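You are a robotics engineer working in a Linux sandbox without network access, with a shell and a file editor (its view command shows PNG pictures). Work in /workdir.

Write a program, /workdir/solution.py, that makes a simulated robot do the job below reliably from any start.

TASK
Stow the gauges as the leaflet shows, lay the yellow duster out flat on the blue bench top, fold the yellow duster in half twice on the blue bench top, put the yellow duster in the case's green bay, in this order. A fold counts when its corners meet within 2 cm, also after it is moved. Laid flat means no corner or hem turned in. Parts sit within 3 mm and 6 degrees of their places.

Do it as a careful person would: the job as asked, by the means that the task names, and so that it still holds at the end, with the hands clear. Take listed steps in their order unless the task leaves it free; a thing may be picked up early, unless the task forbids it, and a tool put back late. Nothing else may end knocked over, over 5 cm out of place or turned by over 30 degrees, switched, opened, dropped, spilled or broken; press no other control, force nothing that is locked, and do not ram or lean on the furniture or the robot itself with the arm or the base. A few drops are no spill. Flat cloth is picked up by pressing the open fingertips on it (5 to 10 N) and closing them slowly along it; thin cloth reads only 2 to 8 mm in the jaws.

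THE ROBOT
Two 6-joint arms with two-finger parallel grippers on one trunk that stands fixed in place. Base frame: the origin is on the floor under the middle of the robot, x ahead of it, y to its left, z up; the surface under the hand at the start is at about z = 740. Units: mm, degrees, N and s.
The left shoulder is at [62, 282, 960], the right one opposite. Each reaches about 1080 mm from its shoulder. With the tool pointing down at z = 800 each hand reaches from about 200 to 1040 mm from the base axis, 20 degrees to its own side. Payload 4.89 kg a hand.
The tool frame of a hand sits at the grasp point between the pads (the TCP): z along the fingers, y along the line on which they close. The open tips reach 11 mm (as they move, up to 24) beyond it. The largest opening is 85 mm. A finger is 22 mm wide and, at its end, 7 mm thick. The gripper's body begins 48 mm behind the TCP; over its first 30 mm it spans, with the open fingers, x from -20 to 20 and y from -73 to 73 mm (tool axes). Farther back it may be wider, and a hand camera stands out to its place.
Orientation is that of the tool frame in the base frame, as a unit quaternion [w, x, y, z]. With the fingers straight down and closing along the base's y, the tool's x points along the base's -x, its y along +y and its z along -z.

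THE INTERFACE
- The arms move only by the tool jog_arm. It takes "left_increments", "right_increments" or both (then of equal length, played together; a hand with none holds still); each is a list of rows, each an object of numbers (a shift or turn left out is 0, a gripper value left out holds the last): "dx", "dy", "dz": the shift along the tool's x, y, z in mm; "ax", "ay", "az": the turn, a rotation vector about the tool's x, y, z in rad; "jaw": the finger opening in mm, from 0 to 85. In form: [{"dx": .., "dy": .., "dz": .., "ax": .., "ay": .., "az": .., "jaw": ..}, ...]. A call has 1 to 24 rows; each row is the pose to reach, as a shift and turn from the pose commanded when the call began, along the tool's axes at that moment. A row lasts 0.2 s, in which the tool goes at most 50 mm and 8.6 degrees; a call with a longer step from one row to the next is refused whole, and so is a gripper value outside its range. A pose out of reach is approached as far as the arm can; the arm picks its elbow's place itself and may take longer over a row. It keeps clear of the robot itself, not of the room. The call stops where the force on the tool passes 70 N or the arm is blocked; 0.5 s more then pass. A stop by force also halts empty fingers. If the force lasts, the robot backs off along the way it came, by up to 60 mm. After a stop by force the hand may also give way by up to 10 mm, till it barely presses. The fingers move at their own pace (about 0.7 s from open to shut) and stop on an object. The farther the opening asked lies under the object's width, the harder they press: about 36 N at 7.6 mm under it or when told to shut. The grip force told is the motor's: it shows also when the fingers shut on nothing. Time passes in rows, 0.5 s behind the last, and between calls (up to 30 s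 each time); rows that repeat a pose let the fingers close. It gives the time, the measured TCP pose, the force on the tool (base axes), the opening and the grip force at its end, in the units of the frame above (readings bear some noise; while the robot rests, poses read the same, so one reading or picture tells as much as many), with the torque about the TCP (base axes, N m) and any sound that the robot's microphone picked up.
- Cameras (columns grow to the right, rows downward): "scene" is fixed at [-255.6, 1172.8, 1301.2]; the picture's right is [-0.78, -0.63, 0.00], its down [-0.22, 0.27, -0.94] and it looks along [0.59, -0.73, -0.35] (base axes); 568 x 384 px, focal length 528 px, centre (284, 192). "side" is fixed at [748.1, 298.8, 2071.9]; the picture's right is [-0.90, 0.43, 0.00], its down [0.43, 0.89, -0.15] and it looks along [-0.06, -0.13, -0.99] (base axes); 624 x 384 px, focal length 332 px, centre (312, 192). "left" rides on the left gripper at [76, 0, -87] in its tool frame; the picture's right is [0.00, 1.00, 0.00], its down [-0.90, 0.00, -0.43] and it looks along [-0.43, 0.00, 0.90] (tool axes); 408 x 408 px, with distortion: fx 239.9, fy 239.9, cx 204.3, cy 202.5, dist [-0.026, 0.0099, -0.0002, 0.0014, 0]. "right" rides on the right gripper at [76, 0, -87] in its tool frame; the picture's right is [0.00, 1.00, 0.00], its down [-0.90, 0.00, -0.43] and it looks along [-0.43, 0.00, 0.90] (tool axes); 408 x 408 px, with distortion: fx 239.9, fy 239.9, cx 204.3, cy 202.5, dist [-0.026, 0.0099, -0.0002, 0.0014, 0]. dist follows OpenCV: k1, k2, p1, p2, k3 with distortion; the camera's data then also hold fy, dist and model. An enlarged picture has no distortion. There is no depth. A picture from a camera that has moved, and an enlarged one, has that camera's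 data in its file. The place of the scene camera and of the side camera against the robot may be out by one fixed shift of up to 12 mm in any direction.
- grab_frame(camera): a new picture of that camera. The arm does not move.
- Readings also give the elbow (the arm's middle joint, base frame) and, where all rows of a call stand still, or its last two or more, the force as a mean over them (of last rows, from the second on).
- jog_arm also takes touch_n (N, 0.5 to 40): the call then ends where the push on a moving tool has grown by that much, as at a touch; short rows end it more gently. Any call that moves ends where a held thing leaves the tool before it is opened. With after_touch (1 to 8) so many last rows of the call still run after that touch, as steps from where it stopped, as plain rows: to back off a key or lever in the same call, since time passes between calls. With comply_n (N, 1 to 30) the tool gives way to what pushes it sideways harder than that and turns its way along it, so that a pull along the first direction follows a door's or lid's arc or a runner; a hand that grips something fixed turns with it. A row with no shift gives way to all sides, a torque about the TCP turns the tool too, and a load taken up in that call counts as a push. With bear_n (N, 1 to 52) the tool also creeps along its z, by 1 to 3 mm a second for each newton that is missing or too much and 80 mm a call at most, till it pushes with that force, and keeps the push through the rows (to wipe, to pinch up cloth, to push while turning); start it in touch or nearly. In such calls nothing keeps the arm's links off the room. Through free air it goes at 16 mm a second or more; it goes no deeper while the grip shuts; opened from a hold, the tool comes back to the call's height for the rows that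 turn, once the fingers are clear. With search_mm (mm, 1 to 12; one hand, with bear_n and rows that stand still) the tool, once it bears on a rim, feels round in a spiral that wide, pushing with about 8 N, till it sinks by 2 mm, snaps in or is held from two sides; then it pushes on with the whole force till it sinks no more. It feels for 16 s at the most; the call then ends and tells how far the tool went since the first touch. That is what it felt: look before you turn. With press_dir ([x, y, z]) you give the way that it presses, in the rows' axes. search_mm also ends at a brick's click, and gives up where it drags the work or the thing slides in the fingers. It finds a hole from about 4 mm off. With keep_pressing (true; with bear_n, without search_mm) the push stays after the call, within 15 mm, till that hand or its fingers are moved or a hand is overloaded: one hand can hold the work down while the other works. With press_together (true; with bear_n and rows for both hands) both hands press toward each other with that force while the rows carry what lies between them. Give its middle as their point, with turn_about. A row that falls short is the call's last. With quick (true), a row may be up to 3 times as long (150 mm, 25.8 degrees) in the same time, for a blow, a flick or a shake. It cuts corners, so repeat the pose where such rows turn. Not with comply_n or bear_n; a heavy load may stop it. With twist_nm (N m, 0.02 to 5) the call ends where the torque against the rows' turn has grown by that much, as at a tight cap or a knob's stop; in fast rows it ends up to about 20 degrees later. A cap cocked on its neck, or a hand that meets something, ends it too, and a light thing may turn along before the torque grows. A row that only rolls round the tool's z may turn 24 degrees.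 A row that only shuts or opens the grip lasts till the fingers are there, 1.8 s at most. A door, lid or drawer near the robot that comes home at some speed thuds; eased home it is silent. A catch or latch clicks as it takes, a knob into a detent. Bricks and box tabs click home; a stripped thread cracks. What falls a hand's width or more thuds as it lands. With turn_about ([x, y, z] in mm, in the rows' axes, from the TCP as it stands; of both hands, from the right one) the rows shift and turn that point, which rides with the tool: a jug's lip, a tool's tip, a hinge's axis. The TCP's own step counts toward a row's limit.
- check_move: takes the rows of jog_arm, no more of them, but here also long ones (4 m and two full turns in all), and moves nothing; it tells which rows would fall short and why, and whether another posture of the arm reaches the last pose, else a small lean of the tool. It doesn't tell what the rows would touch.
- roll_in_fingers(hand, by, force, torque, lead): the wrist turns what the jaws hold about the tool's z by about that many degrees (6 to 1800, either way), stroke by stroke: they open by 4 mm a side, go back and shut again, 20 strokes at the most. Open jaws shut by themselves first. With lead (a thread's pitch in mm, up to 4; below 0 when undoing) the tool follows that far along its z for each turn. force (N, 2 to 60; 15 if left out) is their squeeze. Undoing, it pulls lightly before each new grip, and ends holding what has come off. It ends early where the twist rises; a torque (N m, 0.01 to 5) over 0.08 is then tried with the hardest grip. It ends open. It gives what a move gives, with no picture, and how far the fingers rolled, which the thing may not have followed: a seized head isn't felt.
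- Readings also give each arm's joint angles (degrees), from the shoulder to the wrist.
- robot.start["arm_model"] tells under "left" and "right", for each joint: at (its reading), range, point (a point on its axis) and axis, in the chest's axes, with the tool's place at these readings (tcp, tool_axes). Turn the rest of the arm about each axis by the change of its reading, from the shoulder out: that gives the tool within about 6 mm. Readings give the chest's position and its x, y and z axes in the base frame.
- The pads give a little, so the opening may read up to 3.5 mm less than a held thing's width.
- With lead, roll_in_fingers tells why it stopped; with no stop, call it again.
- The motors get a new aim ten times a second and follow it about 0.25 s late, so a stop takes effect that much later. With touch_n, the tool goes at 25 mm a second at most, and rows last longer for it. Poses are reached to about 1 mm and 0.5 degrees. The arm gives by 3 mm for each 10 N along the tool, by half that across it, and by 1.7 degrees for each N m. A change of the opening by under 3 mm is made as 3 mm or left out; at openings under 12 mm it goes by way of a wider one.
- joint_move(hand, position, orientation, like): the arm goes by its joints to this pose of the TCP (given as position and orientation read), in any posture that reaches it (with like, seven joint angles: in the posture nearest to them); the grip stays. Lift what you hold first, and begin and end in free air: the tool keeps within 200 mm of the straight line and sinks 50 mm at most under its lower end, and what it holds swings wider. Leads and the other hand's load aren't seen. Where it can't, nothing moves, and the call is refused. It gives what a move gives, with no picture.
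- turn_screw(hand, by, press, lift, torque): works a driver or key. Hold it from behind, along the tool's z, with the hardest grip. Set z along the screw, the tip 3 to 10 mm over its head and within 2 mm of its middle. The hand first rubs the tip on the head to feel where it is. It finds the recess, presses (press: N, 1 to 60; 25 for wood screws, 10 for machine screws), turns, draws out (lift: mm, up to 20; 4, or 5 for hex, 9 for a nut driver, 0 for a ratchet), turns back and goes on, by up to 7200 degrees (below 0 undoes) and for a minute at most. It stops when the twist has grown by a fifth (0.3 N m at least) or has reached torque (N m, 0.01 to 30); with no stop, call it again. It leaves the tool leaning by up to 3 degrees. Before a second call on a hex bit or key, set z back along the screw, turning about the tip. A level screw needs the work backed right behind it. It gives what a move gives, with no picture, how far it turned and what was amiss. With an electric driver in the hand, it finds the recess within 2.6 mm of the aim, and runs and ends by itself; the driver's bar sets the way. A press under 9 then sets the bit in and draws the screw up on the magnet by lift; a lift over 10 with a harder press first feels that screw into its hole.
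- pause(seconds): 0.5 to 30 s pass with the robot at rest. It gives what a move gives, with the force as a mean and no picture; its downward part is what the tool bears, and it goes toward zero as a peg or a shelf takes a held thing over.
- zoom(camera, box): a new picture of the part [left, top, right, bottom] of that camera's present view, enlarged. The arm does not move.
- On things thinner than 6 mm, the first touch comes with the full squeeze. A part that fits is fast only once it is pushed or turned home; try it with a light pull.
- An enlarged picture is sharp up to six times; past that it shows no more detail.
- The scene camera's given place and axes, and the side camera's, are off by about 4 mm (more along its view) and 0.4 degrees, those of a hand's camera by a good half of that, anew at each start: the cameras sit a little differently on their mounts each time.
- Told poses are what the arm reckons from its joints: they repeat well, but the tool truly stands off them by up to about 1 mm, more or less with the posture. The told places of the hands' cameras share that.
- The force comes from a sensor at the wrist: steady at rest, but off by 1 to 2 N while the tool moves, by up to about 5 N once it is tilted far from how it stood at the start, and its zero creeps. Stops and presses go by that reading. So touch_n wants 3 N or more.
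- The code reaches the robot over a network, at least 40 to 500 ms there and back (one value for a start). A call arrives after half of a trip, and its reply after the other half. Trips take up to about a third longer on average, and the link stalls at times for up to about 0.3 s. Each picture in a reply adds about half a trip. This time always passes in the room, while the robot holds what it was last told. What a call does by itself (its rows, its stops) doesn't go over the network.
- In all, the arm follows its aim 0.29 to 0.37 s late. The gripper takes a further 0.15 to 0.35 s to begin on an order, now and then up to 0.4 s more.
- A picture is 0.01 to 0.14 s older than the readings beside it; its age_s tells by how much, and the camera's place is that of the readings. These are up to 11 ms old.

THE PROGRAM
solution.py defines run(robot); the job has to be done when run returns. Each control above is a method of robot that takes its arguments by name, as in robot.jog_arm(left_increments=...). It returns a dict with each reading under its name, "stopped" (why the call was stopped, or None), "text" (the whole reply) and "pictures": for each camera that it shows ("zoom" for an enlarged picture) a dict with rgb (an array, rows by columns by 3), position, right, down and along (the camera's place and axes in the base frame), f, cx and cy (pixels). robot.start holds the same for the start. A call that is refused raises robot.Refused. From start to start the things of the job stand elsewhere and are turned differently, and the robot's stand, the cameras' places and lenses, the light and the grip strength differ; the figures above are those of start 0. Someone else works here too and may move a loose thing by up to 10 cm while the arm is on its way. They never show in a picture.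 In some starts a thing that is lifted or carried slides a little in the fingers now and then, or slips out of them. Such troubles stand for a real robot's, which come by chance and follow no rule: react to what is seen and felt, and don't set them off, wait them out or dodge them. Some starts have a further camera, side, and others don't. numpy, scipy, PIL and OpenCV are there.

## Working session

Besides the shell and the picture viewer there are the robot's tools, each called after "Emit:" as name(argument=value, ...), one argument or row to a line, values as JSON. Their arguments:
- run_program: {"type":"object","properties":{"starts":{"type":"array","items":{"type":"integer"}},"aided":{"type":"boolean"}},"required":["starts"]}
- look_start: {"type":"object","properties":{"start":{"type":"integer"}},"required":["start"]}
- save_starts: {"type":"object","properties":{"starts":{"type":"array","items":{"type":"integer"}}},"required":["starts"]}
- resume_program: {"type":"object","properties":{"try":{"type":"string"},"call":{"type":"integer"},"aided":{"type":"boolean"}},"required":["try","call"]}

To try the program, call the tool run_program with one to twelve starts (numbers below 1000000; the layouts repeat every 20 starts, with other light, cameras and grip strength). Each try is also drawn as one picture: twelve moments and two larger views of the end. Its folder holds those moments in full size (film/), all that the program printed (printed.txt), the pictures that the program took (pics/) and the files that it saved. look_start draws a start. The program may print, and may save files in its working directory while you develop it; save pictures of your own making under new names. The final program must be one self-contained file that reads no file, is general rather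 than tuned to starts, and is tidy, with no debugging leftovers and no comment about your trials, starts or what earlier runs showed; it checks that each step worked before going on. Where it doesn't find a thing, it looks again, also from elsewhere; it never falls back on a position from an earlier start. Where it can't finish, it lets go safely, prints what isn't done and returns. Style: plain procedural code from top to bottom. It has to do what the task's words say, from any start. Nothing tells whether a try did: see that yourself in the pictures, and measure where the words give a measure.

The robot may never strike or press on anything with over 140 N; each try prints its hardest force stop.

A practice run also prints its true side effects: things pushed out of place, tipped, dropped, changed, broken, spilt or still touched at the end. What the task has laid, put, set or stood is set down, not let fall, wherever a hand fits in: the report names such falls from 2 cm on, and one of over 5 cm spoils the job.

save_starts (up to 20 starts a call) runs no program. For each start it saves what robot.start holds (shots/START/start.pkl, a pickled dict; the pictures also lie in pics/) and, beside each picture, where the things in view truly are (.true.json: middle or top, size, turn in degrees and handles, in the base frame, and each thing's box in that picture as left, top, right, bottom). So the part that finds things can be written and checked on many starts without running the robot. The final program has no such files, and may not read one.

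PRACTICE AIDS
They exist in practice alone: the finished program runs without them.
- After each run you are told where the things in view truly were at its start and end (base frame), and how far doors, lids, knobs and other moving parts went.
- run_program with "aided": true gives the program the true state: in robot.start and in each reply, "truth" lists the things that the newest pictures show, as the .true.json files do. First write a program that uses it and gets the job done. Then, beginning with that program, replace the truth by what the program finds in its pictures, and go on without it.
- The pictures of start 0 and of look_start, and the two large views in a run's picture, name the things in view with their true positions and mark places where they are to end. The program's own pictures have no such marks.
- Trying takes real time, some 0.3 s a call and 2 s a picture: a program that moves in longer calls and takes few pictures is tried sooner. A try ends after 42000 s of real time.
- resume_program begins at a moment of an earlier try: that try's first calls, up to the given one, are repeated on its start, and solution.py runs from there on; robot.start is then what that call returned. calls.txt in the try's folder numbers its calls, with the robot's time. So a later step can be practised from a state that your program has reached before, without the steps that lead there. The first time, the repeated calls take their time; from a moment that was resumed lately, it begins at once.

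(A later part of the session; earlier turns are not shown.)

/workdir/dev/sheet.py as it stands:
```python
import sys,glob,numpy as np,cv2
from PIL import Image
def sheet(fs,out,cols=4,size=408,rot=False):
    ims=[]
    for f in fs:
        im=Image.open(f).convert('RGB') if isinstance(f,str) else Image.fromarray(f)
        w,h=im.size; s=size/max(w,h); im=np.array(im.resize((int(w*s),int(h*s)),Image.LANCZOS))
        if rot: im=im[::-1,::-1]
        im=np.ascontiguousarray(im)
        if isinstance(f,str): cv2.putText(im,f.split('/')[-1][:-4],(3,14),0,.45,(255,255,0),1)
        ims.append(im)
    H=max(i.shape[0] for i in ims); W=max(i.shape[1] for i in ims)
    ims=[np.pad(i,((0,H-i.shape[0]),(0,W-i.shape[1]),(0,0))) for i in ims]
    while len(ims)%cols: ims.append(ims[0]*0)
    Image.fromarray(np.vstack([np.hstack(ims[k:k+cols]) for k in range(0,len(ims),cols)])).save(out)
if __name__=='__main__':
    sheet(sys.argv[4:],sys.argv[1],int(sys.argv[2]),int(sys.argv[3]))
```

Emit:
resume_program(
  try="072_start326",
  call=288,
)

```text
start 326: the program ran to its end; ended at 484 s after 21 calls; force stops 0; side effects: gc plug1 is still touched; picture: runs/074_start326/film.png
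truly, at the start (base frame, mm): small setting ring middle [756.0, -338.0, 748.0], turned -141.0 degrees; small master plug middle [690.0, 47.0, 762.0], turned 13.0 degrees; middle setting ring middle [591.0, -418.0, 748.0], turned -70.0 degrees; middle master plug middle [766.0, 48.0, 762.0], turned 90.0 degrees; large setting ring middle [851.0, -337.0, 748.0], turned -168.0 degrees; large master plug middle [568.0, 29.0, 762.0], turned -10.0 degrees; small vee block middle [626.0, 14.0, 755.0], turned 18.0 degrees; small vee block middle [656.0, 128.0, 755.0], turned -72.0 degrees; cylinder square middle [688.0, 181.0, 763.0], turned 135.0 degrees; yellow duster middle [630.0, 411.0, 754.0], its own corners [[686.0, 475.0, 741.0], [710.0, 356.0, 746.0], [607.0, 268.0, 741.0], [510.0, 503.0, 741.0]], 45% lying open; blue bench top top [750.0, 40.0, 740.0], turned -90.0 degrees; case's green bay top [570.0, -160.0, 750.0], turned -88.0 degrees; wooden case middle [641.0, -157.0, 757.0], turned -88.0 degrees; leaflet middle [947.0, -3.0, 873.0], turned -96.0 degrees
truly, at the end (base frame, mm): small setting ring middle [691.0, -91.0, 770.0], turned -142.0 degrees; small master plug middle [785.0, -89.0, 772.0], turned 13.0 degrees; middle setting ring middle [693.0, -151.0, 770.0], turned -70.0 degrees; middle master plug middle [830.0, -303.0, 766.0], turned -4.0 degrees; large setting ring middle [696.0, -217.0, 770.0], turned -171.0 degrees; large master plug middle [791.0, -213.0, 772.0], turned -10.0 degrees; small vee block middle [741.0, -119.0, 765.0], turned 92.0 degrees; small vee block middle [744.0, -187.0, 765.0], turned -88.0 degrees; cylinder square middle [745.0, -231.0, 773.0], turned 106.0 degrees; yellow duster middle [630.0, 411.0, 754.0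], its own corners [[686.0, 475.0, 741.0], [710.0, 356.0, 746.0], [607.0, 268.0, 741.0], [510.0, 503.0, 741.0]], 45% lying open; blue bench top top [750.0, 40.0, 740.0], turned -90.0 degrees; case's green bay top [570.0, -160.0, 750.0], turned -88.0 degrees; wooden case middle [641.0, -157.0, 757.0], turned -88.0 degrees; leaflet middle [953.0, -2.0, 873.0], turned -94.0 degrees
```

```bash
cd /workdir && cut -c1-150 runs/074_start326/log.txt; python3 dev/sheet.py v/a.png 5 230 $(ls runs/074_start326/d*.jpg | head -5)
```

```text
[3 456s] right -5.14 0.0 44.0 -14.46 [ 830.35 -213.45  768.83]
[3 456s] right -5.14 0.0 44.0 -16.16 [ 830.35 -213.45  772.33]
[3 456s] right -5.14 0.0 44.0 -17.66 [ 830.35 -213.45  775.33]
[3 456s] right -5.14 0.0 44.0 -19.48 [ 824.19 -212.9   774.51]
[3 456s] right -5.14 0.0 44.0 -20.31 [ 830.35 -213.45  764.33]
[6 467s] True 44.0 [ 830.4 -213.3  769.1]
[8 468s] 0 0 15 None 44.0
[10 470s] 0 -60 15 None 44.0
[11 472s] 0 -90 15 None 44.0
[12 473s] 0 -90 90 None 44.0
[14 475s] 0 -90 15 None 44.0
[15 477s] 0 -90 90 None 44.0
[17 479s] 0 -150 90 None 44.0
[19 481s] 0 -90 90 None 44.0
[21 484s] 0 -90 15 None 44.0
```

View /workdir/v/a.png

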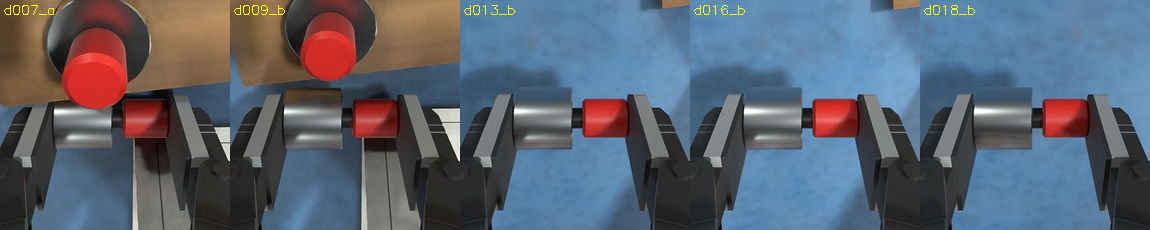

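```bash
cd /workdir; ls; ls dev | head -100; ls src; wc -l src/*; cat dev/final.py; cat dev/build.sh
```

```text
dev
pics
runs
shots
solution.py
src
start0
v
brief.py
build.sh
c1.py
c_lib.py
cb.sh
collect.py
dbg.py
dl.py
final.py
final_065.py
h_cycle.py
h_drop.py
h_pinch.py
heaps.py
last.sh
lib0.py
mkres.py
mont.py
new_pinch.txt
r_321.py
r_326.py
r_g.py
res.py
sheet.py
src_051
src_054
src_058
src_062b
src_065
t1.py
t10.py
t2.py
t20.py
t21.py
t22.py
t23.py
t24.py
t25.py
t26.py
t27.py
t28.py
t3.py
t4.py
t5.py
t6.py
t7.py
t8.py
t9.py
util.py
10_base.py
20_fit.py
30_things.py
40_survey.py
45_room.py
50_gauges.py
55_fallen.py
58_stow.py
60_outline.py
70_spread.py
80_fold.py
90_main.py
  228 src/10_base.py
  113 src/20_fit.py
  119 src/30_things.py
  270 src/40_survey.py
   74 src/45_room.py
  297 src/50_gauges.py
  167 src/55_fallen.py
   64 src/58_stow.py
  122 src/60_outline.py
  209 src/70_spread.py
  223 src/80_fold.py
   41 src/90_main.py
 1927 total
import ast,glob,re
src=''.join(open(f).read() for f in sorted(glob.glob('/workdir/src/*.py')))
out=[l for l in src.split('\n') if not l.rstrip().endswith('# DEBUG') and not re.match(r'\s*(note|show|snap|show_duster|debug_start)\(',l)]
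text='\n'.join(out).rstrip()+'\n'
tree=ast.parse(text)
defined={n.name for n in tree.body if isinstance(n,(ast.FunctionDef,ast.ClassDef))}|{t.id for n in tree.body if isinstance(n,ast.Assign) for t in n.targets if isinstance(t,ast.Name)}
used={n.id for n in ast.walk(tree) if isinstance(n,ast.Name) and isinstance(n.ctx,ast.Load)}
print('unused:',defined-used-{'run'})
import builtins
imported={a.asname or a.name for n in tree.body if isinstance(n,(ast.Import,ast.ImportFrom)) for a in n.names}
for f in [n for n in tree.body if isinstance(n,ast.FunctionDef)]:
    stored={n.id for n in ast.walk(f) if isinstance(n,ast.Name) and isinstance(n.ctx,ast.Store)}|{a.arg for n in ast.walk(f) if isinstance(n,ast.arguments) for a in n.args+([n.kwarg] if n.kwarg else [])}|{n.name for n in ast.walk(f) if isinstance(n,(ast.FunctionDef,ast.ExceptHandler)) and n is not f}
    loaded={n.id for n in ast.walk(f) if isinstance(n,ast.Name) and isinstance(n.ctx,ast.Load)}
    bad=loaded-stored-defined-imported-set(dir(builtins))
    if bad: print('UNDEFINED',f.name,bad)
    if stored-loaded-{'_'}: print('unused local',f.name,stored-loaded-{'_'})
    if stored&defined: print('shadows',f.name,stored&defined)
print('long lines',sum(len(l)>125 for l in out),'max',max(map(len,out)),'lines',len(out))
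open('/workdir/solution.py','w').write(text)
#!/bin/bash
cd /workdir; cat src/*.py "$@" > solution.py; python3 -c "import ast;ast.parse(open('solution.py').read())" && wc -l solution.py
```

```bash
cd /workdir; python3 dev/final.py; rm -rf dev/src_final2; cp -r src dev/src_final2; cp solution.py dev/final_2.py; sed -n 1,480p solution.py
```

```text
unused: set()
long lines 0 max 120 lines 1885
"""Stows the gauges in their case, spreads and folds the duster, and lays it in the case's bay.

Everything is found in the pictures of the hands' cameras. Lengths are in mm and angles in degrees."""
from itertools import product
from types import SimpleNamespace

import cv2
import numpy as np
from scipy import ndimage
from scipy.optimize import least_squares
from scipy.spatial.transform import Rotation

BENCH = 740.0
HANDS = ("left", "right")
ARM_BASE = {"left": np.array([60.0, 420.0]), "right": np.array([60.0, -420.0])}
CAMERA_AT = np.array([76.0, 0.0, -87.0])
CAMERA_AXES = np.array([[0.0, 1.0, 0.0], [-0.9035, 0.0, -0.4286], [-0.4286, 0.0, 0.9035]])
WRIST_RANGE = {"left": (-160.0, 130.0), "right": (-105.0, 168.0)}
UP = np.array([0.0, 0.0, 1.0])


class Stuck(Exception):
    """A step of the job cannot be finished."""


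# ---------------------------------------------------------------- geometry

def spin(axis, degrees):
    return Rotation.from_rotvec(np.radians(degrees) * np.asarray(axis, float)).as_matrix()


def downward(yaw=0.0, pitch=0.0, roll=0.0):
    """Tool axes with the fingers down; positive pitch swings the tips toward the camera's side."""
    return spin(UP, yaw) @ spin([0, 1, 0], pitch) @ spin([1, 0, 0], roll) @ np.diag([-1.0, 1.0, -1.0])


def heading(degrees):
    return np.array([np.cos(np.radians(degrees)), np.sin(np.radians(degrees))])


def bearing(vector):
    return float(np.degrees(np.arctan2(vector[1], vector[0])))


def wrap(degrees, period=360.0):
    return (degrees + period / 2) % period - period / 2


def at_height(xy, z):
    return np.array([xy[0], xy[1], z], float)


def length(vector):
    return float(np.linalg.norm(vector))


def unit(vector):
    return np.asarray(vector, float) / max(length(vector), 1e-9)


def angle_between(turn, other_turn):
    return float(np.degrees(Rotation.from_matrix(turn.T @ other_turn).magnitude()))


def tip_reach(jaw):
    """How far the fingertips stand beyond the TCP at this opening."""
    return np.sqrt(57.0 ** 2 - (jaw / 2 - 6.0) ** 2) - 32.8


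# ---------------------------------------------------------------- moving

def position(rig, hand):
    return np.array(rig.reading[hand + "_position"], float)


def axes(rig, hand):
    w, x, y, z = rig.reading[hand + "_orientation"]
    return Rotation.from_quat([x, y, z, w]).as_matrix()


def opening(rig, hand):
    return rig.reading[hand + "_grip_width"]


def gripping(rig, hand):
    return rig.reading[hand + "_grasp_force"] > 5.0


def rows_for(rig, hand, poses):
    """The poses (place, axes, jaw or None) as rows for the arm."""
    origin, frame = position(rig, hand), axes(rig, hand)
    rows = []
    for place, turn, jaw in poses:
        values = np.r_[frame.T @ (place - origin), Rotation.from_matrix(frame.T @ turn).as_rotvec()]
        rows.append(dict(zip(("dx", "dy", "dz", "ax", "ay", "az"), map(float, values))))
        if jaw is not None:
            rows[-1]["jaw"] = float(np.clip(jaw, 0, 85))
    return rows


def jog(rig, poses, **options):
    """Plays up to 24 poses a hand; tells why the call stopped, if it did."""
    rows = {hand + "_increments": rows_for(rig, hand, series) for hand, series in poses.items()}
    rig.reading = rig.robot.jog_arm(**rows, **options)
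    return rig.reading["stopped"]


def can_reach(rig, hand, place, turn):
    reply = rig.robot.check_move(**{hand + "_increments": rows_for(rig, hand, [(place, turn, None)])})
    return "would fall short" not in reply["text"]


def follow(rig, routes, step=42.0, **options):
    """Leads the hands together through equally many waypoints (place, axes, jaw or None)."""
    poses = {hand: [] for hand in routes}
    last = {hand: (position(rig, hand), axes(rig, hand)) for hand in routes}
    for waypoints in zip(*routes.values()):
        legs = {hand: (place - last[hand][0], Rotation.from_matrix(last[hand][1].T @ turn).as_rotvec())
                for hand, (place, turn, _) in zip(routes, waypoints)}
        count = max(int(np.ceil(max(length(shift) / step, np.degrees(length(twist)) / 7.5, 1)))
                    for shift, twist in legs.values())
        for hand, (place, turn, jaw) in zip(routes, waypoints):
            shift, twist = legs[hand]
            for share in np.arange(1, count + 1) / count:
                poses[hand].append((last[hand][0] + share * shift,
                                    last[hand][1] @ Rotation.from_rotvec(share * twist).as_matrix(), jaw))
            last[hand] = (place, turn)
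    for first in range(0, len(next(iter(poses.values()))), 24):
        part = {hand: series[first:first + 24] for hand, series in poses.items()}
        if jog(rig, part, **options):
            return rig.reading["stopped"]
        if any(length(position(rig, hand) - series[-1][0]) > 14 or angle_between(axes(rig, hand), series[-1][1]) > 6
               for hand, series in part.items()):
            return "fell short"
    return None


def move(rig, hand, place, turn=None, jaw=None, step=42.0, **options):
    turn = axes(rig, hand) if turn is None else turn
    return follow(rig, {hand: [(np.asarray(place, float), turn, jaw)]}, step, **options)


def set_jaws(rig, hands, jaw):
    return jog(rig, {hand: [(position(rig, hand), axes(rig, hand), jaw)] for hand in hands})


def settle(rig, hand, place, turn):
    """Brings the hand to the pose as closely as it will go."""
    for _ in range(3):
        if length(position(rig, hand) - place) < 0.6 and angle_between(axes(rig, hand), turn) < 0.5:
            break
        jog(rig, {hand: [(place, turn, None)] * 2})


def other(hand):
    return HANDS[hand == "left"]


def stretch(hand, place, turn):
    """How far the arm has to reach for the pose, as a share of its length."""
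    wrist = place - 242.0 * turn[:, 2]
    outward = wrist[:2] - ARM_BASE[hand]
    radial = np.sqrt(max(length(outward) ** 2 - 133.0 ** 2, 0.0))
    lean = np.arctan2(-turn[:2, 2] @ unit(outward), -turn[2, 2])
    return float(np.hypot(radial - 100.0 * np.cos(lean), wrist[2] + 100.0 * np.sin(lean) - 960.0) / 817.0)


def in_reach(hand, place, turn):
    """The place, drawn back toward the robot as far as the arm needs."""
    place = np.array(place, float)
    while stretch(hand, place, turn) > 0.97 and place[0] > 300.0:
        place[0] -= 8.0
    return place


def lift(rig, hands, z):
    """Takes those of the hands that are lower up to z."""
    routes = {}
    for hand in hands:
        here, turn = position(rig, hand), axes(rig, hand)
        if here[2] < z - 8:
            routes[hand] = [(in_reach(hand, at_height(here, top), turn), turn, None)
                            for top in (min(here[2] + 45.0, z), z)]
    if routes:
        follow(rig, routes)


# ---------------------------------------------------------------- pictures

def corrected(picture, fix):
    """The picture with its camera shifted and turned by fix, given in the camera's own axes."""
    frame = np.array([picture["right"], picture["down"], picture["along"]], float).T
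    right, down, along = (frame @ Rotation.from_rotvec(np.radians(fix[3:])).as_matrix()).T
    return dict(picture, position=np.asarray(picture["position"]) + frame @ fix[:3],
                right=right, down=down, along=along)


def project(picture, points):
    rays = np.asarray(points, float) - picture["position"]
    depth = np.maximum(rays @ picture["along"], 1.0)
    x, y = rays @ picture["right"] / depth, rays @ picture["down"] / depth
    if picture.get("dist") is not None:
        k1, k2, p1, p2, k3 = picture["dist"]
        r2 = np.minimum(x * x + y * y, 3.0)
        scale = 1 + k1 * r2 + k2 * r2 ** 2 + k3 * r2 ** 3
        x, y = (x * scale + 2 * p1 * x * y + p2 * (r2 + 2 * x * x),
                y * scale + p1 * (r2 + 2 * y * y) + 2 * p2 * x * y)
    return np.stack([picture["cx"] + picture["f"] * x, picture["cy"] + picture.get("fy", picture["f"]) * y], -1) - 0.5


def take_frame(rig, hand):
    picture = corrected(rig.robot.grab_frame(camera=hand)["pictures"][hand], rig.camera_fix[hand])
    return dict(picture, shut=opening(rig, hand) < 70)


def take_closeup(rig, hand, point, radius):
    """An enlarged picture of what lies within radius of the point."""
    lens = rig.lenses[hand]
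    size = lens["rgb"].shape[0]
    x, y, depth = CAMERA_AXES @ (axes(rig, hand).T @ (point - position(rig, hand)) - CAMERA_AT)
    half = int(np.clip(lens["f"] * radius / depth, size / 12, size / 2))
    u = int(np.clip(lens["cx"] + lens["f"] * x / depth, half, size - half))
    v = int(np.clip(lens["cy"] + lens["f"] * y / depth, half, size - half))
    reply = rig.robot.zoom(camera=hand, box=[u - half, v - half, u + half, v + half])
    return corrected(reply["pictures"]["zoom"], rig.camera_fix[hand])


# ---------------------------------------------------------------- fitting edge models
# An outline is an array of rows [x, y, z, tangent x, y, z] in the frame of its thing.

def arc(radius, z, centre=(0.0, 0.0), middle=0.0, half=180.0, spacing=2.0):
    count = max(int(np.radians(2 * half) * radius / spacing), 3)
    angles = np.radians(middle + half * (2 * (np.arange(count) + 0.5) / count - 1))
    cos, sin = np.cos(angles), np.sin(angles)
    return np.stack([centre[0] + radius * cos, centre[1] + radius * sin, z + 0 * cos, -sin, cos, 0 * cos], 1)


def line(start, end, spacing=2.0):
    start, end = np.array(start, float), np.array(end, float)
    count = max(int(length(end - start) / spacing), 2)
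    shares = (np.arange(count)[:, None] + 1) / (count + 1)
    return np.hstack([start + shares * (end - start), np.tile(unit(end - start), (count, 1))])


def flanks(radius, low, high, view):
    """The two straight sides of an upright cylinder as seen from the bearing view."""
    return np.vstack([line(at_height(radius * heading(view + side), low),
                           at_height(radius * heading(view + side), high), 3.0) for side in (-88, 88)])


def moved(outline, turn, shift):
    return np.hstack([outline[:, :3] @ turn.T + shift, outline[:, 3:] @ turn.T])


def placed(outline, pose):
    """The outline in the base frame, for a pose (x, y, yaw) on the bench."""
    return moved(outline, spin(UP, pose[2]), at_height(pose, BENCH))


def pixels_and_normals(picture, outline):
    pixels = project(picture, outline[:, :3])
    along = project(picture, outline[:, :3] + 0.1 * outline[:, 3:]) - pixels
    return pixels, np.stack([-along[:, 1], along[:, 0]], 1) / np.maximum(np.hypot(*along.T), 1e-9)[:, None]


def pixels_per_mm(picture, point):
    return picture["f"] / ((point - picture["position"]) @ picture["along"])


def gradients(picture, blur):
    tone = cv2.GaussianBlur(np.log(picture["rgb"].astype(np.float32) + 25.0), (0, 0), blur)
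    return cv2.Scharr(tone, cv2.CV_32F, 1, 0) / 32, cv2.Scharr(tone, cv2.CV_32F, 0, 1) / 32


def edge_field(picture, blur=1.1):
    """For each pixel, the doubled direction of the edge there; its size goes to one on a clear edge."""
    gx, gy = gradients(picture, blur)
    xx, yy, xy = (gx * gx).sum(2), (gy * gy).sum(2), (gx * gy).sum(2)
    floor = max(6.0 * float(np.median(xx + yy)), (0.035 / blur) ** 2)
    return np.stack([xx - yy, 2 * xy], 2) / (xx + yy + floor)[..., None]


def match(picture, field, outline, shifts=np.zeros((1, 3))):
    """How well the outline lies on edges, from -1 to 1, for each of the shifts."""
    _, normals = pixels_and_normals(picture, outline)
    doubled = np.stack([normals[:, 0] ** 2 - normals[:, 1] ** 2, 2 * normals[:, 0] * normals[:, 1]], 1)
    pixels = project(picture, outline[None, :, :3] + shifts[:, None])
    found = cv2.remap(field, pixels.astype(np.float32), None, cv2.INTER_LINEAR)
    return (found * doubled).sum(2).mean(1)


def search(picture, field, outline_of, centre, span, spacing, yaws):
    """The best (score, pose) on a grid round the centre; outline_of(pose) gives the outline."""
    steps = np.arange(-span, span + 1e-6, spacing)
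    shifts = np.stack(np.meshgrid(steps, steps, 0.0), -1).reshape(-1, 3)
    best = (-1.0, None)
    for yaw in yaws:
        scores = match(picture, field, outline_of(np.r_[centre[:2], yaw]), shifts)
        if scores.max() > best[0]:
            best = (float(scores.max()), np.r_[centre[:2] + shifts[scores.argmax(), :2], yaw])
    return best


def nearest_edges(picture, slopes, outline, reach):
    """For each point of the outline: the edge pixel across it within reach, the normal, and a weight."""
    pixels, normals = pixels_and_normals(picture, outline)
    offsets = np.linspace(-reach, reach, 21)
    probes = (pixels[:, None] + offsets[None, :, None] * normals[:, None]).astype(np.float32)
    gx, gy = (cv2.remap(slope, probes, None, cv2.INTER_CUBIC) for slope in slopes)
    strength = np.linalg.norm(gx * normals[:, None, :1] + gy * normals[:, None, 1:], axis=2)
    inner = strength[:, 1:-1]
    peaks = inner * (inner > strength[:, :-2]) * (inner >= strength[:, 2:])
    rows, best = np.arange(len(pixels)), (peaks * np.exp(-(offsets[1:-1] / reach) ** 2)).argmax(1)
    before, top, after = (strength[rows, best + k] for k in (0, 1, 2))
    between = np.clip(0.5 * (before - after) / np.minimum(before - 2 * top + after, -1e-6), -0.5, 0.5)
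    across = offsets[best + 1] + between * (offsets[1] - offsets[0])
    return pixels + across[:, None] * normals, normals, np.clip((peaks[rows, best] - 0.01) / 0.05, 0, 1)


def refine(pictures, views_of, values, reaches=(4.0, 2.5, 1.5), stiffness=0.02):
    """Adjusts values till the (picture, outline) pairs of views_of(values) lie on their edges.

    Gives the values and the share of the outline that then lies within a pixel of an edge."""
    values = start = np.array(values, float)
    slopes = [gradients(picture, 0.8) for picture in pictures]
    for reach in reaches:
        targets = [nearest_edges(picture, slope, outline, reach)
                   for (picture, outline), slope in zip(views_of(values), slopes)]

        def misses(trial):
            return np.concatenate([((project(picture, outline[:, :3]) - edges) * normals).sum(1)
                                   for (picture, outline), (edges, normals, _) in zip(views_of(trial), targets)])

        weights = np.concatenate([weight for _, _, weight in targets])
        values = values + least_squares(
            lambda change: np.r_[misses(values + change) * weights, (values + change - start) * stiffness],
            np.zeros(len(values)), loss="cauchy", f_scale=reach / 4, max_nfev=15).x
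    return values, float(np.mean((np.abs(misses(values)) < 1.0) * (weights > 0.1)))


# ---------------------------------------------------------------- the things of the job
# The case's frame: origin on the bench under its middle, x toward the pockets, y to the left.

DECK = 22.0
CASE_HALF = np.array([170.0, 100.0])
BAY_MIDDLE = np.array([-71.5, 0.0])
BAY_HALF = 91.0
BAY_FLOOR = 10.0
BAY_WALL = 31.0
PEG_TOP = 35.0
LEAFLET_HALF = 210.0
LEAFLET_DEPTH = 195.0
LEAFLET_HEIGHT = 265.0
LEAFLET_LEAN = 0.5
CORNER_SIGNS = ((1, 1), (1, -1), (-1, -1), (-1, 1))


def gauge(shape, radius, height, grip, tips, seats, foot):
    """grip: width in the jaws; tips: their height on it; foot: height of its underside when stowed."""
    return SimpleNamespace(shape=shape, radius=radius, height=height, grip=grip, tips=tips, seats=seats, foot=foot)


GAUGES = {
    "small plug": gauge("plug", 8.8, 44.0, 15.0, 25.0, [(147.0, 62.0)], 10.0),
    "middle plug": gauge("plug", 11.8, 44.0, 15.0, 25.0, [(147.0, 0.0)], 10.0),
    "large plug": gauge("plug", 14.8, 44.0, 15.0, 25.0, [(147.0, -62.0)], 10.0),
    "cylinder square": gauge("cylinder", 9.8, 46.0, 19.6, 22.0, [(101.0, -78.0)], 10.0),
    "vee block": gauge("vee", 22.8, 30.0, 28.0, 15.0, [(101.0, -34.0), (101.0, 34.0)], 10.0),
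    "small ring": gauge("ring", 17.0, 16.0, 34.0, 3.5, [(52.0, 64.0)], DECK),
    "middle ring": gauge("ring", 20.0, 16.0, 40.0, 3.5, [(52.0, 4.0)], DECK),
    "large ring": gauge("ring", 23.0, 16.0, 46.0, 3.5, [(52.0, -62.0)], DECK),
}
LEAFLET_STEPS = (("plug",), ("cylinder", "vee"), ("ring",))


def gauge_outline(name, view):
    """The edges of a standing gauge that show from the bearing view, in its own frame."""
    kind = GAUGES[name]
    radius = kind.radius
    if kind.shape == "ring":
        return np.vstack([arc(radius, 15.3), arc(radius - 7.45, 16.0), arc(radius - 10.0, 15.0, spacing=3.0),
                          arc(radius, 0.3, middle=view, half=55.0)])
    if kind.shape == "plug":
        return np.vstack([arc(6.0, 44.0), arc(7.5, 42.0, middle=view + 180, half=85.0, spacing=1.2),
                          flanks(7.5, 27.0, 42.0, view),
                          arc(radius, 21.2, middle=view, half=120.0 if radius > 10 else 95.0, spacing=1.2)])
    if kind.shape == "cylinder":
        return np.vstack([arc(radius, 45.0, middle=view + 180, half=88.0, spacing=1.0),
                          arc(9.4, 45.7, middle=view, half=80.0), flanks(radius, 4.0, 44.0, view),
                          arc(radius, 0.6, middle=view, half=70.0)])
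    edges = []
    for side in (1, -1):
        edges += [line((-18, 14 * side, 30), (18, 14 * side, 30)),
                  line((-18, 11.45 * side, 30), (18, 11.45 * side, 30), 3.0),
                  line((-18, 0.5 * side, 17.4), (18, 0.5 * side, 17.4), 4.0)]
        edges += [line((18 * end, 0.5 * side, 17.4), (18 * end, 11.45 * side, 30), 1.5) for end in (1, -1)]
    return np.vstack(edges)


def standing_outline(picture, name, pose, foot=0.0):
    view = bearing(picture["position"][:2] - pose[:2]) - pose[2]
    return placed(gauge_outline(name, view) + [0, 0, foot, 0, 0, 0], pose)


def case_outline(filled=()):
    """The deck's edges and those of its seats that are still empty."""
    edges = [line((170, -98, DECK), (170, 98, DECK), 3.0), line((20, -90, DECK), (20, 90, DECK), 4.0)]
    edges += [line((22, side, DECK), (168, side, DECK), 3.0) for side in (-100, 100)]
    for kind in GAUGES.values():
        for seat in kind.seats:
            if seat in filled:
                continue
            if kind.shape == "vee":
                corners = [at_height(seat + np.array([14.4, 18.4]) * signs, DECK) for signs in CORNER_SIGNS]
                edges += [line(corners[k - 1], corners[k]) for k in range(4)]
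            elif kind.shape == "ring":
                edges.append(arc(kind.radius - 10.2, 33.5, seat, spacing=3.0))
            else:
                edges.append(arc(kind.radius + 0.2, DECK, seat))
    return np.vstack(edges)


def on_case(rig, point):
    """A point of the case's frame in the base frame, seen from above."""
    return rig.case[:2] + spin(UP, rig.case[2])[:2, :2] @ np.asarray(point, float)


def case_corners(rig, margin=0.0):
    return np.array([on_case(rig, (CASE_HALF + margin) * signs) for signs in CORNER_SIGNS])


def on_deck(rig):
    """The place, radius and height of each stowed gauge and each bare peg."""
    return [(on_case(rig, seat), kind.radius, kind.foot + kind.height) if seat in rig.filled
            else (on_case(rig, seat), kind.radius - 10.0, PEG_TOP)
            for kind in GAUGES.values() for seat in kind.seats if seat in rig.filled or kind.shape == "ring"]


def case_gaps(rig, xy):
    """How far each of the points lies outside the case, inside the bay, and beyond the deck's near edge."""
    local = (xy - rig.case[:2]) @ spin(UP, rig.case[2])[:2, :2]
    return (np.abs(local) - CASE_HALF).max(-1), BAY_HALF - np.abs(local - BAY_MIDDLE).max(-1), local[..., 0] - 20.0


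def leaflet_corners(rig, margin, low=0.0):
    """The corners of the leaflet and its stand above the height low; its pose is the middle of its lower edge."""
    section = ((LEAFLET_LEAN * low - margin / 2, low), (LEAFLET_DEPTH + margin, low),
               (LEAFLET_LEAN * LEAFLET_HEIGHT - margin, LEAFLET_HEIGHT + margin))
    corners = np.array([(x, side * (LEAFLET_HALF + margin), z) for x, z in section for side in (-1, 1)])
    return corners @ spin(UP, rig.leaflet[2]).T + at_height(rig.leaflet, BENCH)


def leaflet_gaps(rig, points):
    """How far each of the points is from the leaflet."""
    x, y, z = np.moveaxis((points - at_height(rig.leaflet, BENCH)) @ spin(UP, rig.leaflet[2]), -1, 0)
    before_face = 0.9 * (LEAFLET_LEAN * z - x)
    return np.max([before_face, x - LEAFLET_DEPTH, np.abs(y) - LEAFLET_HALF, z - LEAFLET_HEIGHT], axis=0)


# ---------------------------------------------------------------- views from above

SPOT_LEVEL = BENCH + 25.0


def make_grid(low, high, cell):
    """A raster over the bench; its rows run along x, its columns along y."""
    xs, ys = (np.arange(a, b, cell) for a, b in zip(low, high))
    return SimpleNamespace(low=np.array(low, float), cell=cell, xy=np.stack(np.meshgrid(xs, ys, indexing="ij"), -1))


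def cell_of(grid, xy):
    return (np.asarray(xy, float) - grid.low) / grid.cell


def read_grid(grid, values, xy):
    cells = np.round(cell_of(grid, xy)).astype(int)
    return values[np.clip(cells[..., 0], 0, values.shape[0] - 1), np.clip(cells[..., 1], 0, values.shape[1] - 1)]


def polygon_mask(grid, corners):
```

```bash
cd /workdir; sed -n 480,830p solution.py
```

```text
def polygon_mask(grid, corners):
    mask = np.zeros(grid.xy.shape[:2], np.uint8)
    cv2.fillConvexPoly(mask, cv2.convexHull(np.round(cell_of(grid, corners)[:, ::-1]).astype(np.int32)), 1)
    return mask > 0


def distance_to(grid, mask):
    return np.minimum(cv2.distanceTransform((~mask).astype(np.uint8), cv2.DIST_L2, 5), 1e4) * grid.cell


def largest(mask):
    labels, count = ndimage.label(mask)
    return labels == 1 + np.bincount(labels[mask] - 1).argmax() if count else mask


def near_edge(grid, mask):
    """The mask's point nearest to the robot in each of its columns."""
    return grid.xy[mask.argmax(0), np.arange(mask.shape[1])][mask.any(0)]


def fit_rectangle(points):
    """Middle, sides and the bearing of the first side of the smallest rectangle round the points."""
    middle, sides, angle = cv2.minAreaRect(points.astype(np.float32))
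    return np.array(middle), np.array(sides), angle


def from_above(picture, grid, z):
    """The picture laid on the plane at height z, and where that is not hidden by the hand."""
    points = np.dstack([grid.xy, np.full(grid.xy.shape[:2], z)])
    pixels = project(picture, points).astype(np.float32)
    rays = points - picture["position"]
    depth = np.maximum(rays @ picture["along"], 1.0)
    x, y = rays @ picture["right"] / depth, rays @ picture["down"] / depth
    free = y < -0.08 if picture.get("shut") else (y < 0.11) | ((np.abs(x) < 0.28) & (y < 0.6))
    seen = free & (pixels.min(2) > 1) & (pixels.max(2) < picture["rgb"].shape[0] - 2) & (np.hypot(x, y) < 1.3)
    return cv2.remap(picture["rgb"], pixels, None, cv2.INTER_LINEAR), seen


def on_spot_level(picture, points):
    """Where the points show in the picture when that is laid on the plane at SPOT_LEVEL."""
    eye = picture["position"]
    return eye[:2] + (points[:, :2] - eye[:2]) * (eye[2] - SPOT_LEVEL) / np.maximum(eye[2] - points[:, 2:], 10.0)


def silhouette(picture, grid, corners):
    return polygon_mask(grid, on_spot_level(picture, corners))


def tints(image):
    """How much bluer than red, and how much greener than red, each pixel is."""
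    red, green, blue = np.moveaxis(np.log(cv2.GaussianBlur(image, (0, 0), 0.7).astype(np.float32) + 12.0), 2, 0)
    return blue - red, green - red


def is_yellow(image):
    blueness, greenness = tints(image)
    return (greenness - blueness > 0.55) & (greenness > -0.3) & (blueness < -0.5)


def is_yellowish(image):
    blueness, greenness = tints(image)
    return (greenness - blueness > 0.2) & (greenness > -0.3) & (blueness < -0.2)


def is_green(image):
    blueness, greenness = tints(image)
    return (greenness > 0.2) & (greenness - blueness > 0.05)


def is_wooden(image):
    return (tints(image)[0] < -0.2) & ~is_yellow(image)


def is_blue(image):
    blueness, greenness = tints(image)
    bluish = (blueness > 0.1) & (blueness - greenness > 0.02) & (greenness > 0.03)
    if not bluish.any():
        return bluish
    return bluish & (blueness > 0.33 * np.median(blueness[bluish])) \
        & (image[..., 2] > 0.3 * np.median(image[..., 2][bluish]))


def vote(views, test):
    """For each cell, the share of the views from above that show it with this colour."""
    votes = sum(test(image * seen[..., None]) & seen for image, seen in views)
    return votes / np.maximum(sum(seen for _, seen in views), 1)


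# ---------------------------------------------------------------- finding things

def map_bench(rig, views):
    """Notes where the bench top is, and where the duster and other things cover it; tells whether it shows."""
    grid = rig.grid
    blue, yellow = vote(views, is_blue), vote(views, is_yellow)
    bare = ndimage.binary_opening(blue > 0.4, iterations=10)
    bay = ndimage.binary_opening(vote(views, is_green) > 0.5, iterations=10)
    bare &= largest(bare | (distance_to(grid, bay) < 60))
    if bare.sum() * grid.cell ** 2 < 2e5:
        return False
    rig.front = float(np.percentile(near_edge(grid, bare)[:, 0], 35.0))
    rig.bench = polygon_mask(grid, grid.xy[bare & ~ndimage.binary_erosion(bare)]) & (grid.xy[..., 0] >= rig.front)
    rig.open_bench = distance_to(grid, ~rig.bench) > 6
    rig.duster_area = largest(ndimage.binary_opening((yellow > 0.4) & rig.bench, iterations=3))
    rig.duster_at = grid.xy[rig.duster_area if rig.duster_area.any() else rig.bench].mean(0)
    rig.covered = rig.bench & (blue < 0.2) & (yellow == 0) & np.any([seen for _, seen in views], axis=0)
    return True


def spot_case(rig, views):
    """The case's rough pose (x, y, yaw), from its green bay and the wood round it, or None."""
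    grid = rig.grid
    bay = largest(ndimage.binary_opening((vote(views, is_green) > 0.5) & rig.bench, iterations=6))
    if bay.sum() * grid.cell ** 2 < 15000:
        return None
    wood = vote(views, is_wooden) * rig.bench
    middle, _, angle = fit_rectangle(grid.xy[bay])
    probes = np.stack(np.meshgrid(np.arange(110.0, 220.0, 10.0), np.arange(-80.0, 81.0, 10.0)), -1).reshape(-1, 2)
    yaw = max((angle + 90.0 * k for k in range(4)),
              key=lambda turn: read_grid(grid, wood, middle + probes @ spin(UP, turn)[:2, :2].T).mean())
    return np.r_[middle - BAY_MIDDLE[0] * heading(yaw), wrap(yaw)]


def spot_leaflet(rig):
    """The leaflet's pose (x, y, yaw), from the bench that it covers, or None."""
    grid = rig.grid
    covered = ndimage.binary_closing(rig.covered & ~polygon_mask(grid, case_corners(rig, 8.0)), iterations=2)
    edge = near_edge(grid, largest(ndimage.binary_opening(covered, np.ones((16, 16)))))
    if len(edge) < 110:
        return None
    yaw = np.median([bearing(after - before) for before, after in zip(edge, edge[80:])]) - 90.0
    depth = edge @ heading(yaw)
    across = edge[np.abs(depth - np.median(depth)) < 10] @ heading(yaw + 90.0)
    middle = (across.min() + across.max()) / 2
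    return np.r_[(np.median(depth) - 4.0) * heading(yaw) + middle * heading(yaw + 90.0), yaw]


def new_spot(xy, red, slant=0.0):
    """A loose thing; misses counts the attempts at it that came to nothing."""
    return SimpleNamespace(xy=np.array(xy[:2]), red=red, name=None, yaw=0.0, stands=False, misses=0, slant=slant)


def odd_patches(rig, picture, grid):
    """Where the picture shows something that is neither bench, case, leaflet, duster nor stowed gauge,
    where that is red, and where the picture reaches; all on the plane at SPOT_LEVEL."""
    image, seen = from_above(picture, grid, SPOT_LEVEL)
    eye = picture["position"]
    box = np.array([at_height(corner, BENCH + top) for corner in case_corners(rig, 3.0) for top in (0.0, BAY_WALL)])
    case, known = silhouette(picture, grid, box), silhouette(picture, grid, leaflet_corners(rig, 8.0, 24.0))
    for xy, radius, top in on_deck(rig):
        known |= silhouette(picture, grid, np.vstack([arc(radius + 3.0, BENCH + z, xy)[:, :3] for z in (DECK, top)]))
    known |= distance_to(grid, distance_to(grid, ndimage.binary_opening(is_yellow(image), iterations=3)) > 30) > 24
    beneath = eye[:2] + (grid.xy - eye[:2]) * (eye[2] - BENCH) / (eye[2] - SPOT_LEVEL)
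    usable = seen & ~known & read_grid(rig.grid, rig.open_bench, beneath)
    blueness, greenness = tints(image)
    red = usable & (greenness < -0.6)
    usable &= ~silhouette(picture, grid, leaflet_corners(rig, 8.0))
    bare, wooden = usable & ~case, case & seen & is_wooden(image)
    filled = np.where(bare, blueness, np.median(blueness[bare]) if bare.any() else 0.6)
    usual = cv2.medianBlur(np.clip(filled * 160, 0, 255).astype(np.uint8), int(45 / grid.cell) * 2 + 1) / 160.0
    if wooden.any():
        wooden = blueness < max(np.median(blueness[wooden]) + 0.3, -0.25)
    bare_case = case & ndimage.binary_dilation(wooden | is_green(image), iterations=2)
    odd = red | usable & (blueness < 0.55 * usual - 0.03) & ~bare_case
    odd = ndimage.binary_closing(ndimage.binary_opening(odd), iterations=int(round(3 / grid.cell)))
    return ndimage.binary_opening(ndimage.binary_fill_holes(odd), iterations=int(round(3 / grid.cell))), red, seen


def spot_gauges(rig, picture, grid):
    """The small loose things that the picture shows on the bench or on the case."""
    odd, red, seen = odd_patches(rig, picture, grid)
    eye = picture["position"]
    labels, count = ndimage.label(odd)
    border = distance_to(grid, ~seen) < 3 * grid.cell
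    spots = []
    for label in range(1, count + 1):
        blob = labels == label
        area = blob.sum() * grid.cell ** 2
        if 110 < area < 4500 and np.ptp(grid.xy[blob], axis=0).max() < 95 and not (blob & border).any():
            is_red = (blob & red).sum() * grid.cell ** 2 > 70
            middle = grid.xy[blob & red if is_red else blob].mean(0)
            height = BENCH + (38.0 if is_red else 16.0 if area > 800 else 30.0)
            middle = eye[:2] + (middle - eye[:2]) * (eye[2] - height) / (eye[2] - SPOT_LEVEL)
            spots.append(new_spot(middle, is_red, length(middle - eye[:2]) / (eye[2] - SPOT_LEVEL)))
            spots[-1].misses = int(read_grid(rig.grid, rig.duster_area, middle))
    return spots


def merge_spots(spots):
    """One spot for each thing: the one seen most nearly from above."""
    kept = []
    for spot in sorted(spots, key=lambda spot: spot.slant):
        twins = [known for known in kept if length(spot.xy - known.xy) < 27]
        if twins:
            twins[0].red |= spot.red
        else:
            kept.append(spot)
    return kept


def read_survey(rig, pictures):
    """Finds the bench, the case, the leaflet and the loose things in the pictures; tells whether it did."""
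    if not map_bench(rig, [from_above(picture, rig.grid, BENCH) for picture in pictures]):
        return False
    case = spot_case(rig, [from_above(picture, rig.grid, BENCH + DECK) for picture in pictures])
    if case is None:
        return False
    rig.case = case
    leaflet = spot_leaflet(rig)
    if leaflet is None:
        return False
    rig.leaflet = leaflet
    grid = make_grid((280.0, -680.0), (1100.0, 680.0), 1.5)
    rig.loose = merge_spots([spot for picture in pictures for spot in spot_gauges(rig, picture, grid)])
    return True


def survey(rig, shift):
    """Looks the bench over with both hands' cameras; shift moves the points of view."""
    lift(rig, HANDS, 1060.0)
    jaws = {hand: None if gripping(rig, hand) else 85.0 for hand in HANDS}
    rows = ((470.0, 10.0), (610.0, 5.0), (745.0, -3.0))
    pictures = []
    for (x, pitch), sides in [(row, (450, -130)) for row in rows] + [(row, (130, -430)) for row in rows[::-1]]:
        turn = downward(0.0, pitch)
        follow(rig, {hand: [(np.array([x - abs(shift) / 2, y + shift, 1160.0]) - turn @ CAMERA_AT, turn, jaws[hand])]
                     for hand, y in zip(HANDS, sides)})
        pictures += [take_frame(rig, hand) for hand in HANDS]
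    return read_survey(rig, pictures)


def identify(picture, spot):
    """Fits the gauges' outlines round the spot; gives the name and pose of the one that fits, or None."""
    field = edge_field(picture, 1.3)
    best = (0.0, None, None)
    for name, kind in GAUGES.items():
        if (kind.shape == "plug") != spot.red:
            continue
        turns = kind.shape == "vee"
        _, pose = search(picture, field, lambda pose: standing_outline(picture, name, pose), spot.xy, 14.0,
                         1.0 if turns else 0.5, np.arange(0.0, 180.0, 4.0) if turns else [0.0])
        outline = gauge_outline(name, bearing(picture["position"][:2] - pose[:2]) - pose[2])
        pose, _ = refine([picture], lambda x: [(picture, placed(outline, x * [1, 1, turns]))], pose, (3.0, 1.5))
        score = match(picture, field, placed(outline, pose))[0]
        if score > best[0]:
            best = (score, name, pose)
    return best[1:] if best[0] > 0.73 else None


# ---------------------------------------------------------------- keeping clear

def hand_hull(jaw):
    """Points on the outside of the hand at this opening, in the tool's frame."""
    sections = ((0, 11, 0), (0, 11, 7), (12, 11, 0), (12, 11, 8),
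                (25, 11, 11), (36, 14, 22), (50, 18, 36), (75, 20, 45))
    points = [(x * wide, side * (jaw / 2 + out), tip_reach(jaw) - back)
              for back, wide, out in sections for x in (-1, 0, 1) for side in (-1, 1)]
    return np.array(points + [(x, y, -95.0) for x in (-45, 60, 100) for y in (-45, 0, 45)] + [(-45, 0, -200.0)], float)


def room_round(rig, points, apart_from=None):
    """The least gap between the points and whatever stands as high as they are."""
    xy, height = points[:, :2], points[:, 2] - BENCH
    outside, in_bay, on_top = case_gaps(rig, xy)
    obstacles = [(-99.0, 0.0), (outside, BAY_FLOOR), (np.maximum(outside, in_bay), DECK),
                 (np.max([outside, in_bay, on_top], axis=0), BAY_WALL + 2.0)]
    posts = [(spot.xy, GAUGES[spot.name].radius, GAUGES[spot.name].height) if spot.stands
             else (spot.xy, 17.0 if spot.red else 24.0, 46.0) for spot in rig.loose if spot is not apart_from]
    obstacles += [(np.hypot(*(xy - middle).T) - radius, top + 3.0) for middle, radius, top in posts + on_deck(rig)]
    gaps = [np.where(height < top + 0.8, gap, 99.0) for gap, top in obstacles]
    return float(np.min(gaps + [leaflet_gaps(rig, points)]))


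def room_merit(room):
    """What a gap is worth in the choice of a grip: its first millimetres count most."""
    return 3 * min(room, 4.0) + min(room, 12.0)


def round_the_leaflet(rig, start, end, jaw):
    """Places to pass on the way between two poses, so that the hand and its load keep off the leaflet."""
    hull = np.vstack([hand_hull(jaw), [(x, y, 50.0) for x in (-20, 20) for y in (-20, 20)]])
    shares = np.linspace(0.0, 1.0, 21)[:, None, None]
    way = (1 - shares) * (start[0] + hull @ start[1].T) + shares * (end[0] + hull @ end[1].T)
    gaps = leaflet_gaps(rig, way).min(1)
    if gaps.min() > min(20.0, gaps[0], gaps[-1]) - 1.0:
        return []
    ahead = at_height(heading(rig.leaflet[2]), 0.0)
    return [place - max((place[:2] - rig.leaflet[:2]) @ ahead[:2] + 55.0, 0.0) * ahead for place in (start[0], end[0])]


def travel(rig, hand, place, turn, jaw=None, step=42.0):
    """Goes to the pose by way of the higher of its height and the present one; tells what stopped it."""
    here, frame = position(rig, hand), axes(rig, hand)
    level = max(place[2], min(here[2], place[2] + 60.0))
    start = in_reach(hand, at_height(here, max(here[2], level)), frame)
    end = in_reach(hand, at_height(place, level), turn)
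    passes = round_the_leaflet(rig, (start, frame), (end, turn), max(opening(rig, hand), jaw or 0.0))
    route = [(start, frame, None)] if start[2] > here[2] + 10 else []
    route += [(point, lie, jaw) for point, lie in zip(passes, (frame, turn))]
    route += [(end, turn, jaw)] if level > place[2] + 10 else []
    return follow(rig, {hand: route + [(place, turn, jaw)]}, step)


def insist(stopped):
    if stopped:
        raise Stuck("an arm did not get through: " + stopped)


def park(rig, hand):
    """Takes a hand up and back to its own side; tells what stopped it."""
    place = np.array([470.0, 1.1 * ARM_BASE[hand][1], 1040.0])
    if length(position(rig, hand) - place) < 15:
        return None
    lift(rig, [hand], 880.0)
    return travel(rig, hand, place, downward())


def go_to(rig, hand, place, turn, jaw=None):
    """Like travel, with the other hand out of the way, for a way that has to be free."""
    insist(park(rig, other(hand)))
    insist(travel(rig, hand, place, turn, jaw))


# ---------------------------------------------------------------- handling standing gauges

CARRY = 68.0


def unhidden(rig, picture, model, pose, below_tcp):
    """The part of the case's outline that shows in the picture in front of the right hand and what it holds."""
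    frame, origin = axes(rig, "right"), position(rig, "right")
    outline = placed(model, pose)[:, :3]
    eye, points = frame.T @ (picture["position"] - origin), (outline - origin) @ frame
    crossing = eye + (points - eye) * (below_tcp - eye[2]) / (points[:, 2:] - eye[2])
    pixels = project(picture, outline)
    return model[(crossing[:, 0] > 26) & (pixels.min(1) > 6) & (pixels.max(1) < picture["rgb"].shape[0] - 7)]


def fit_case(rig, picture, span, least, below_tcp=0.0):
    """The case's pose in the picture, looked for within span of where it was; None if less than least fits."""
    shown = unhidden(rig, picture, case_outline(rig.filled), rig.case, below_tcp)
    if len(shown) < 50:
        return None
    _, pose = search(picture, edge_field(picture, 1.3), lambda pose: placed(shown, pose), rig.case, span, 1.0,
                     rig.case[2] + np.arange(-0.4, 0.41, 0.1) * span)
    pose, share = refine([picture], lambda pose: [(picture, placed(shown, pose))], pose)
    return pose if share > least else None


def calibrate(rig):
    """Finds how the right camera truly sits on its hand, from three views of the empty deck."""
    pictures, outlines, pixels = [], [], []
```

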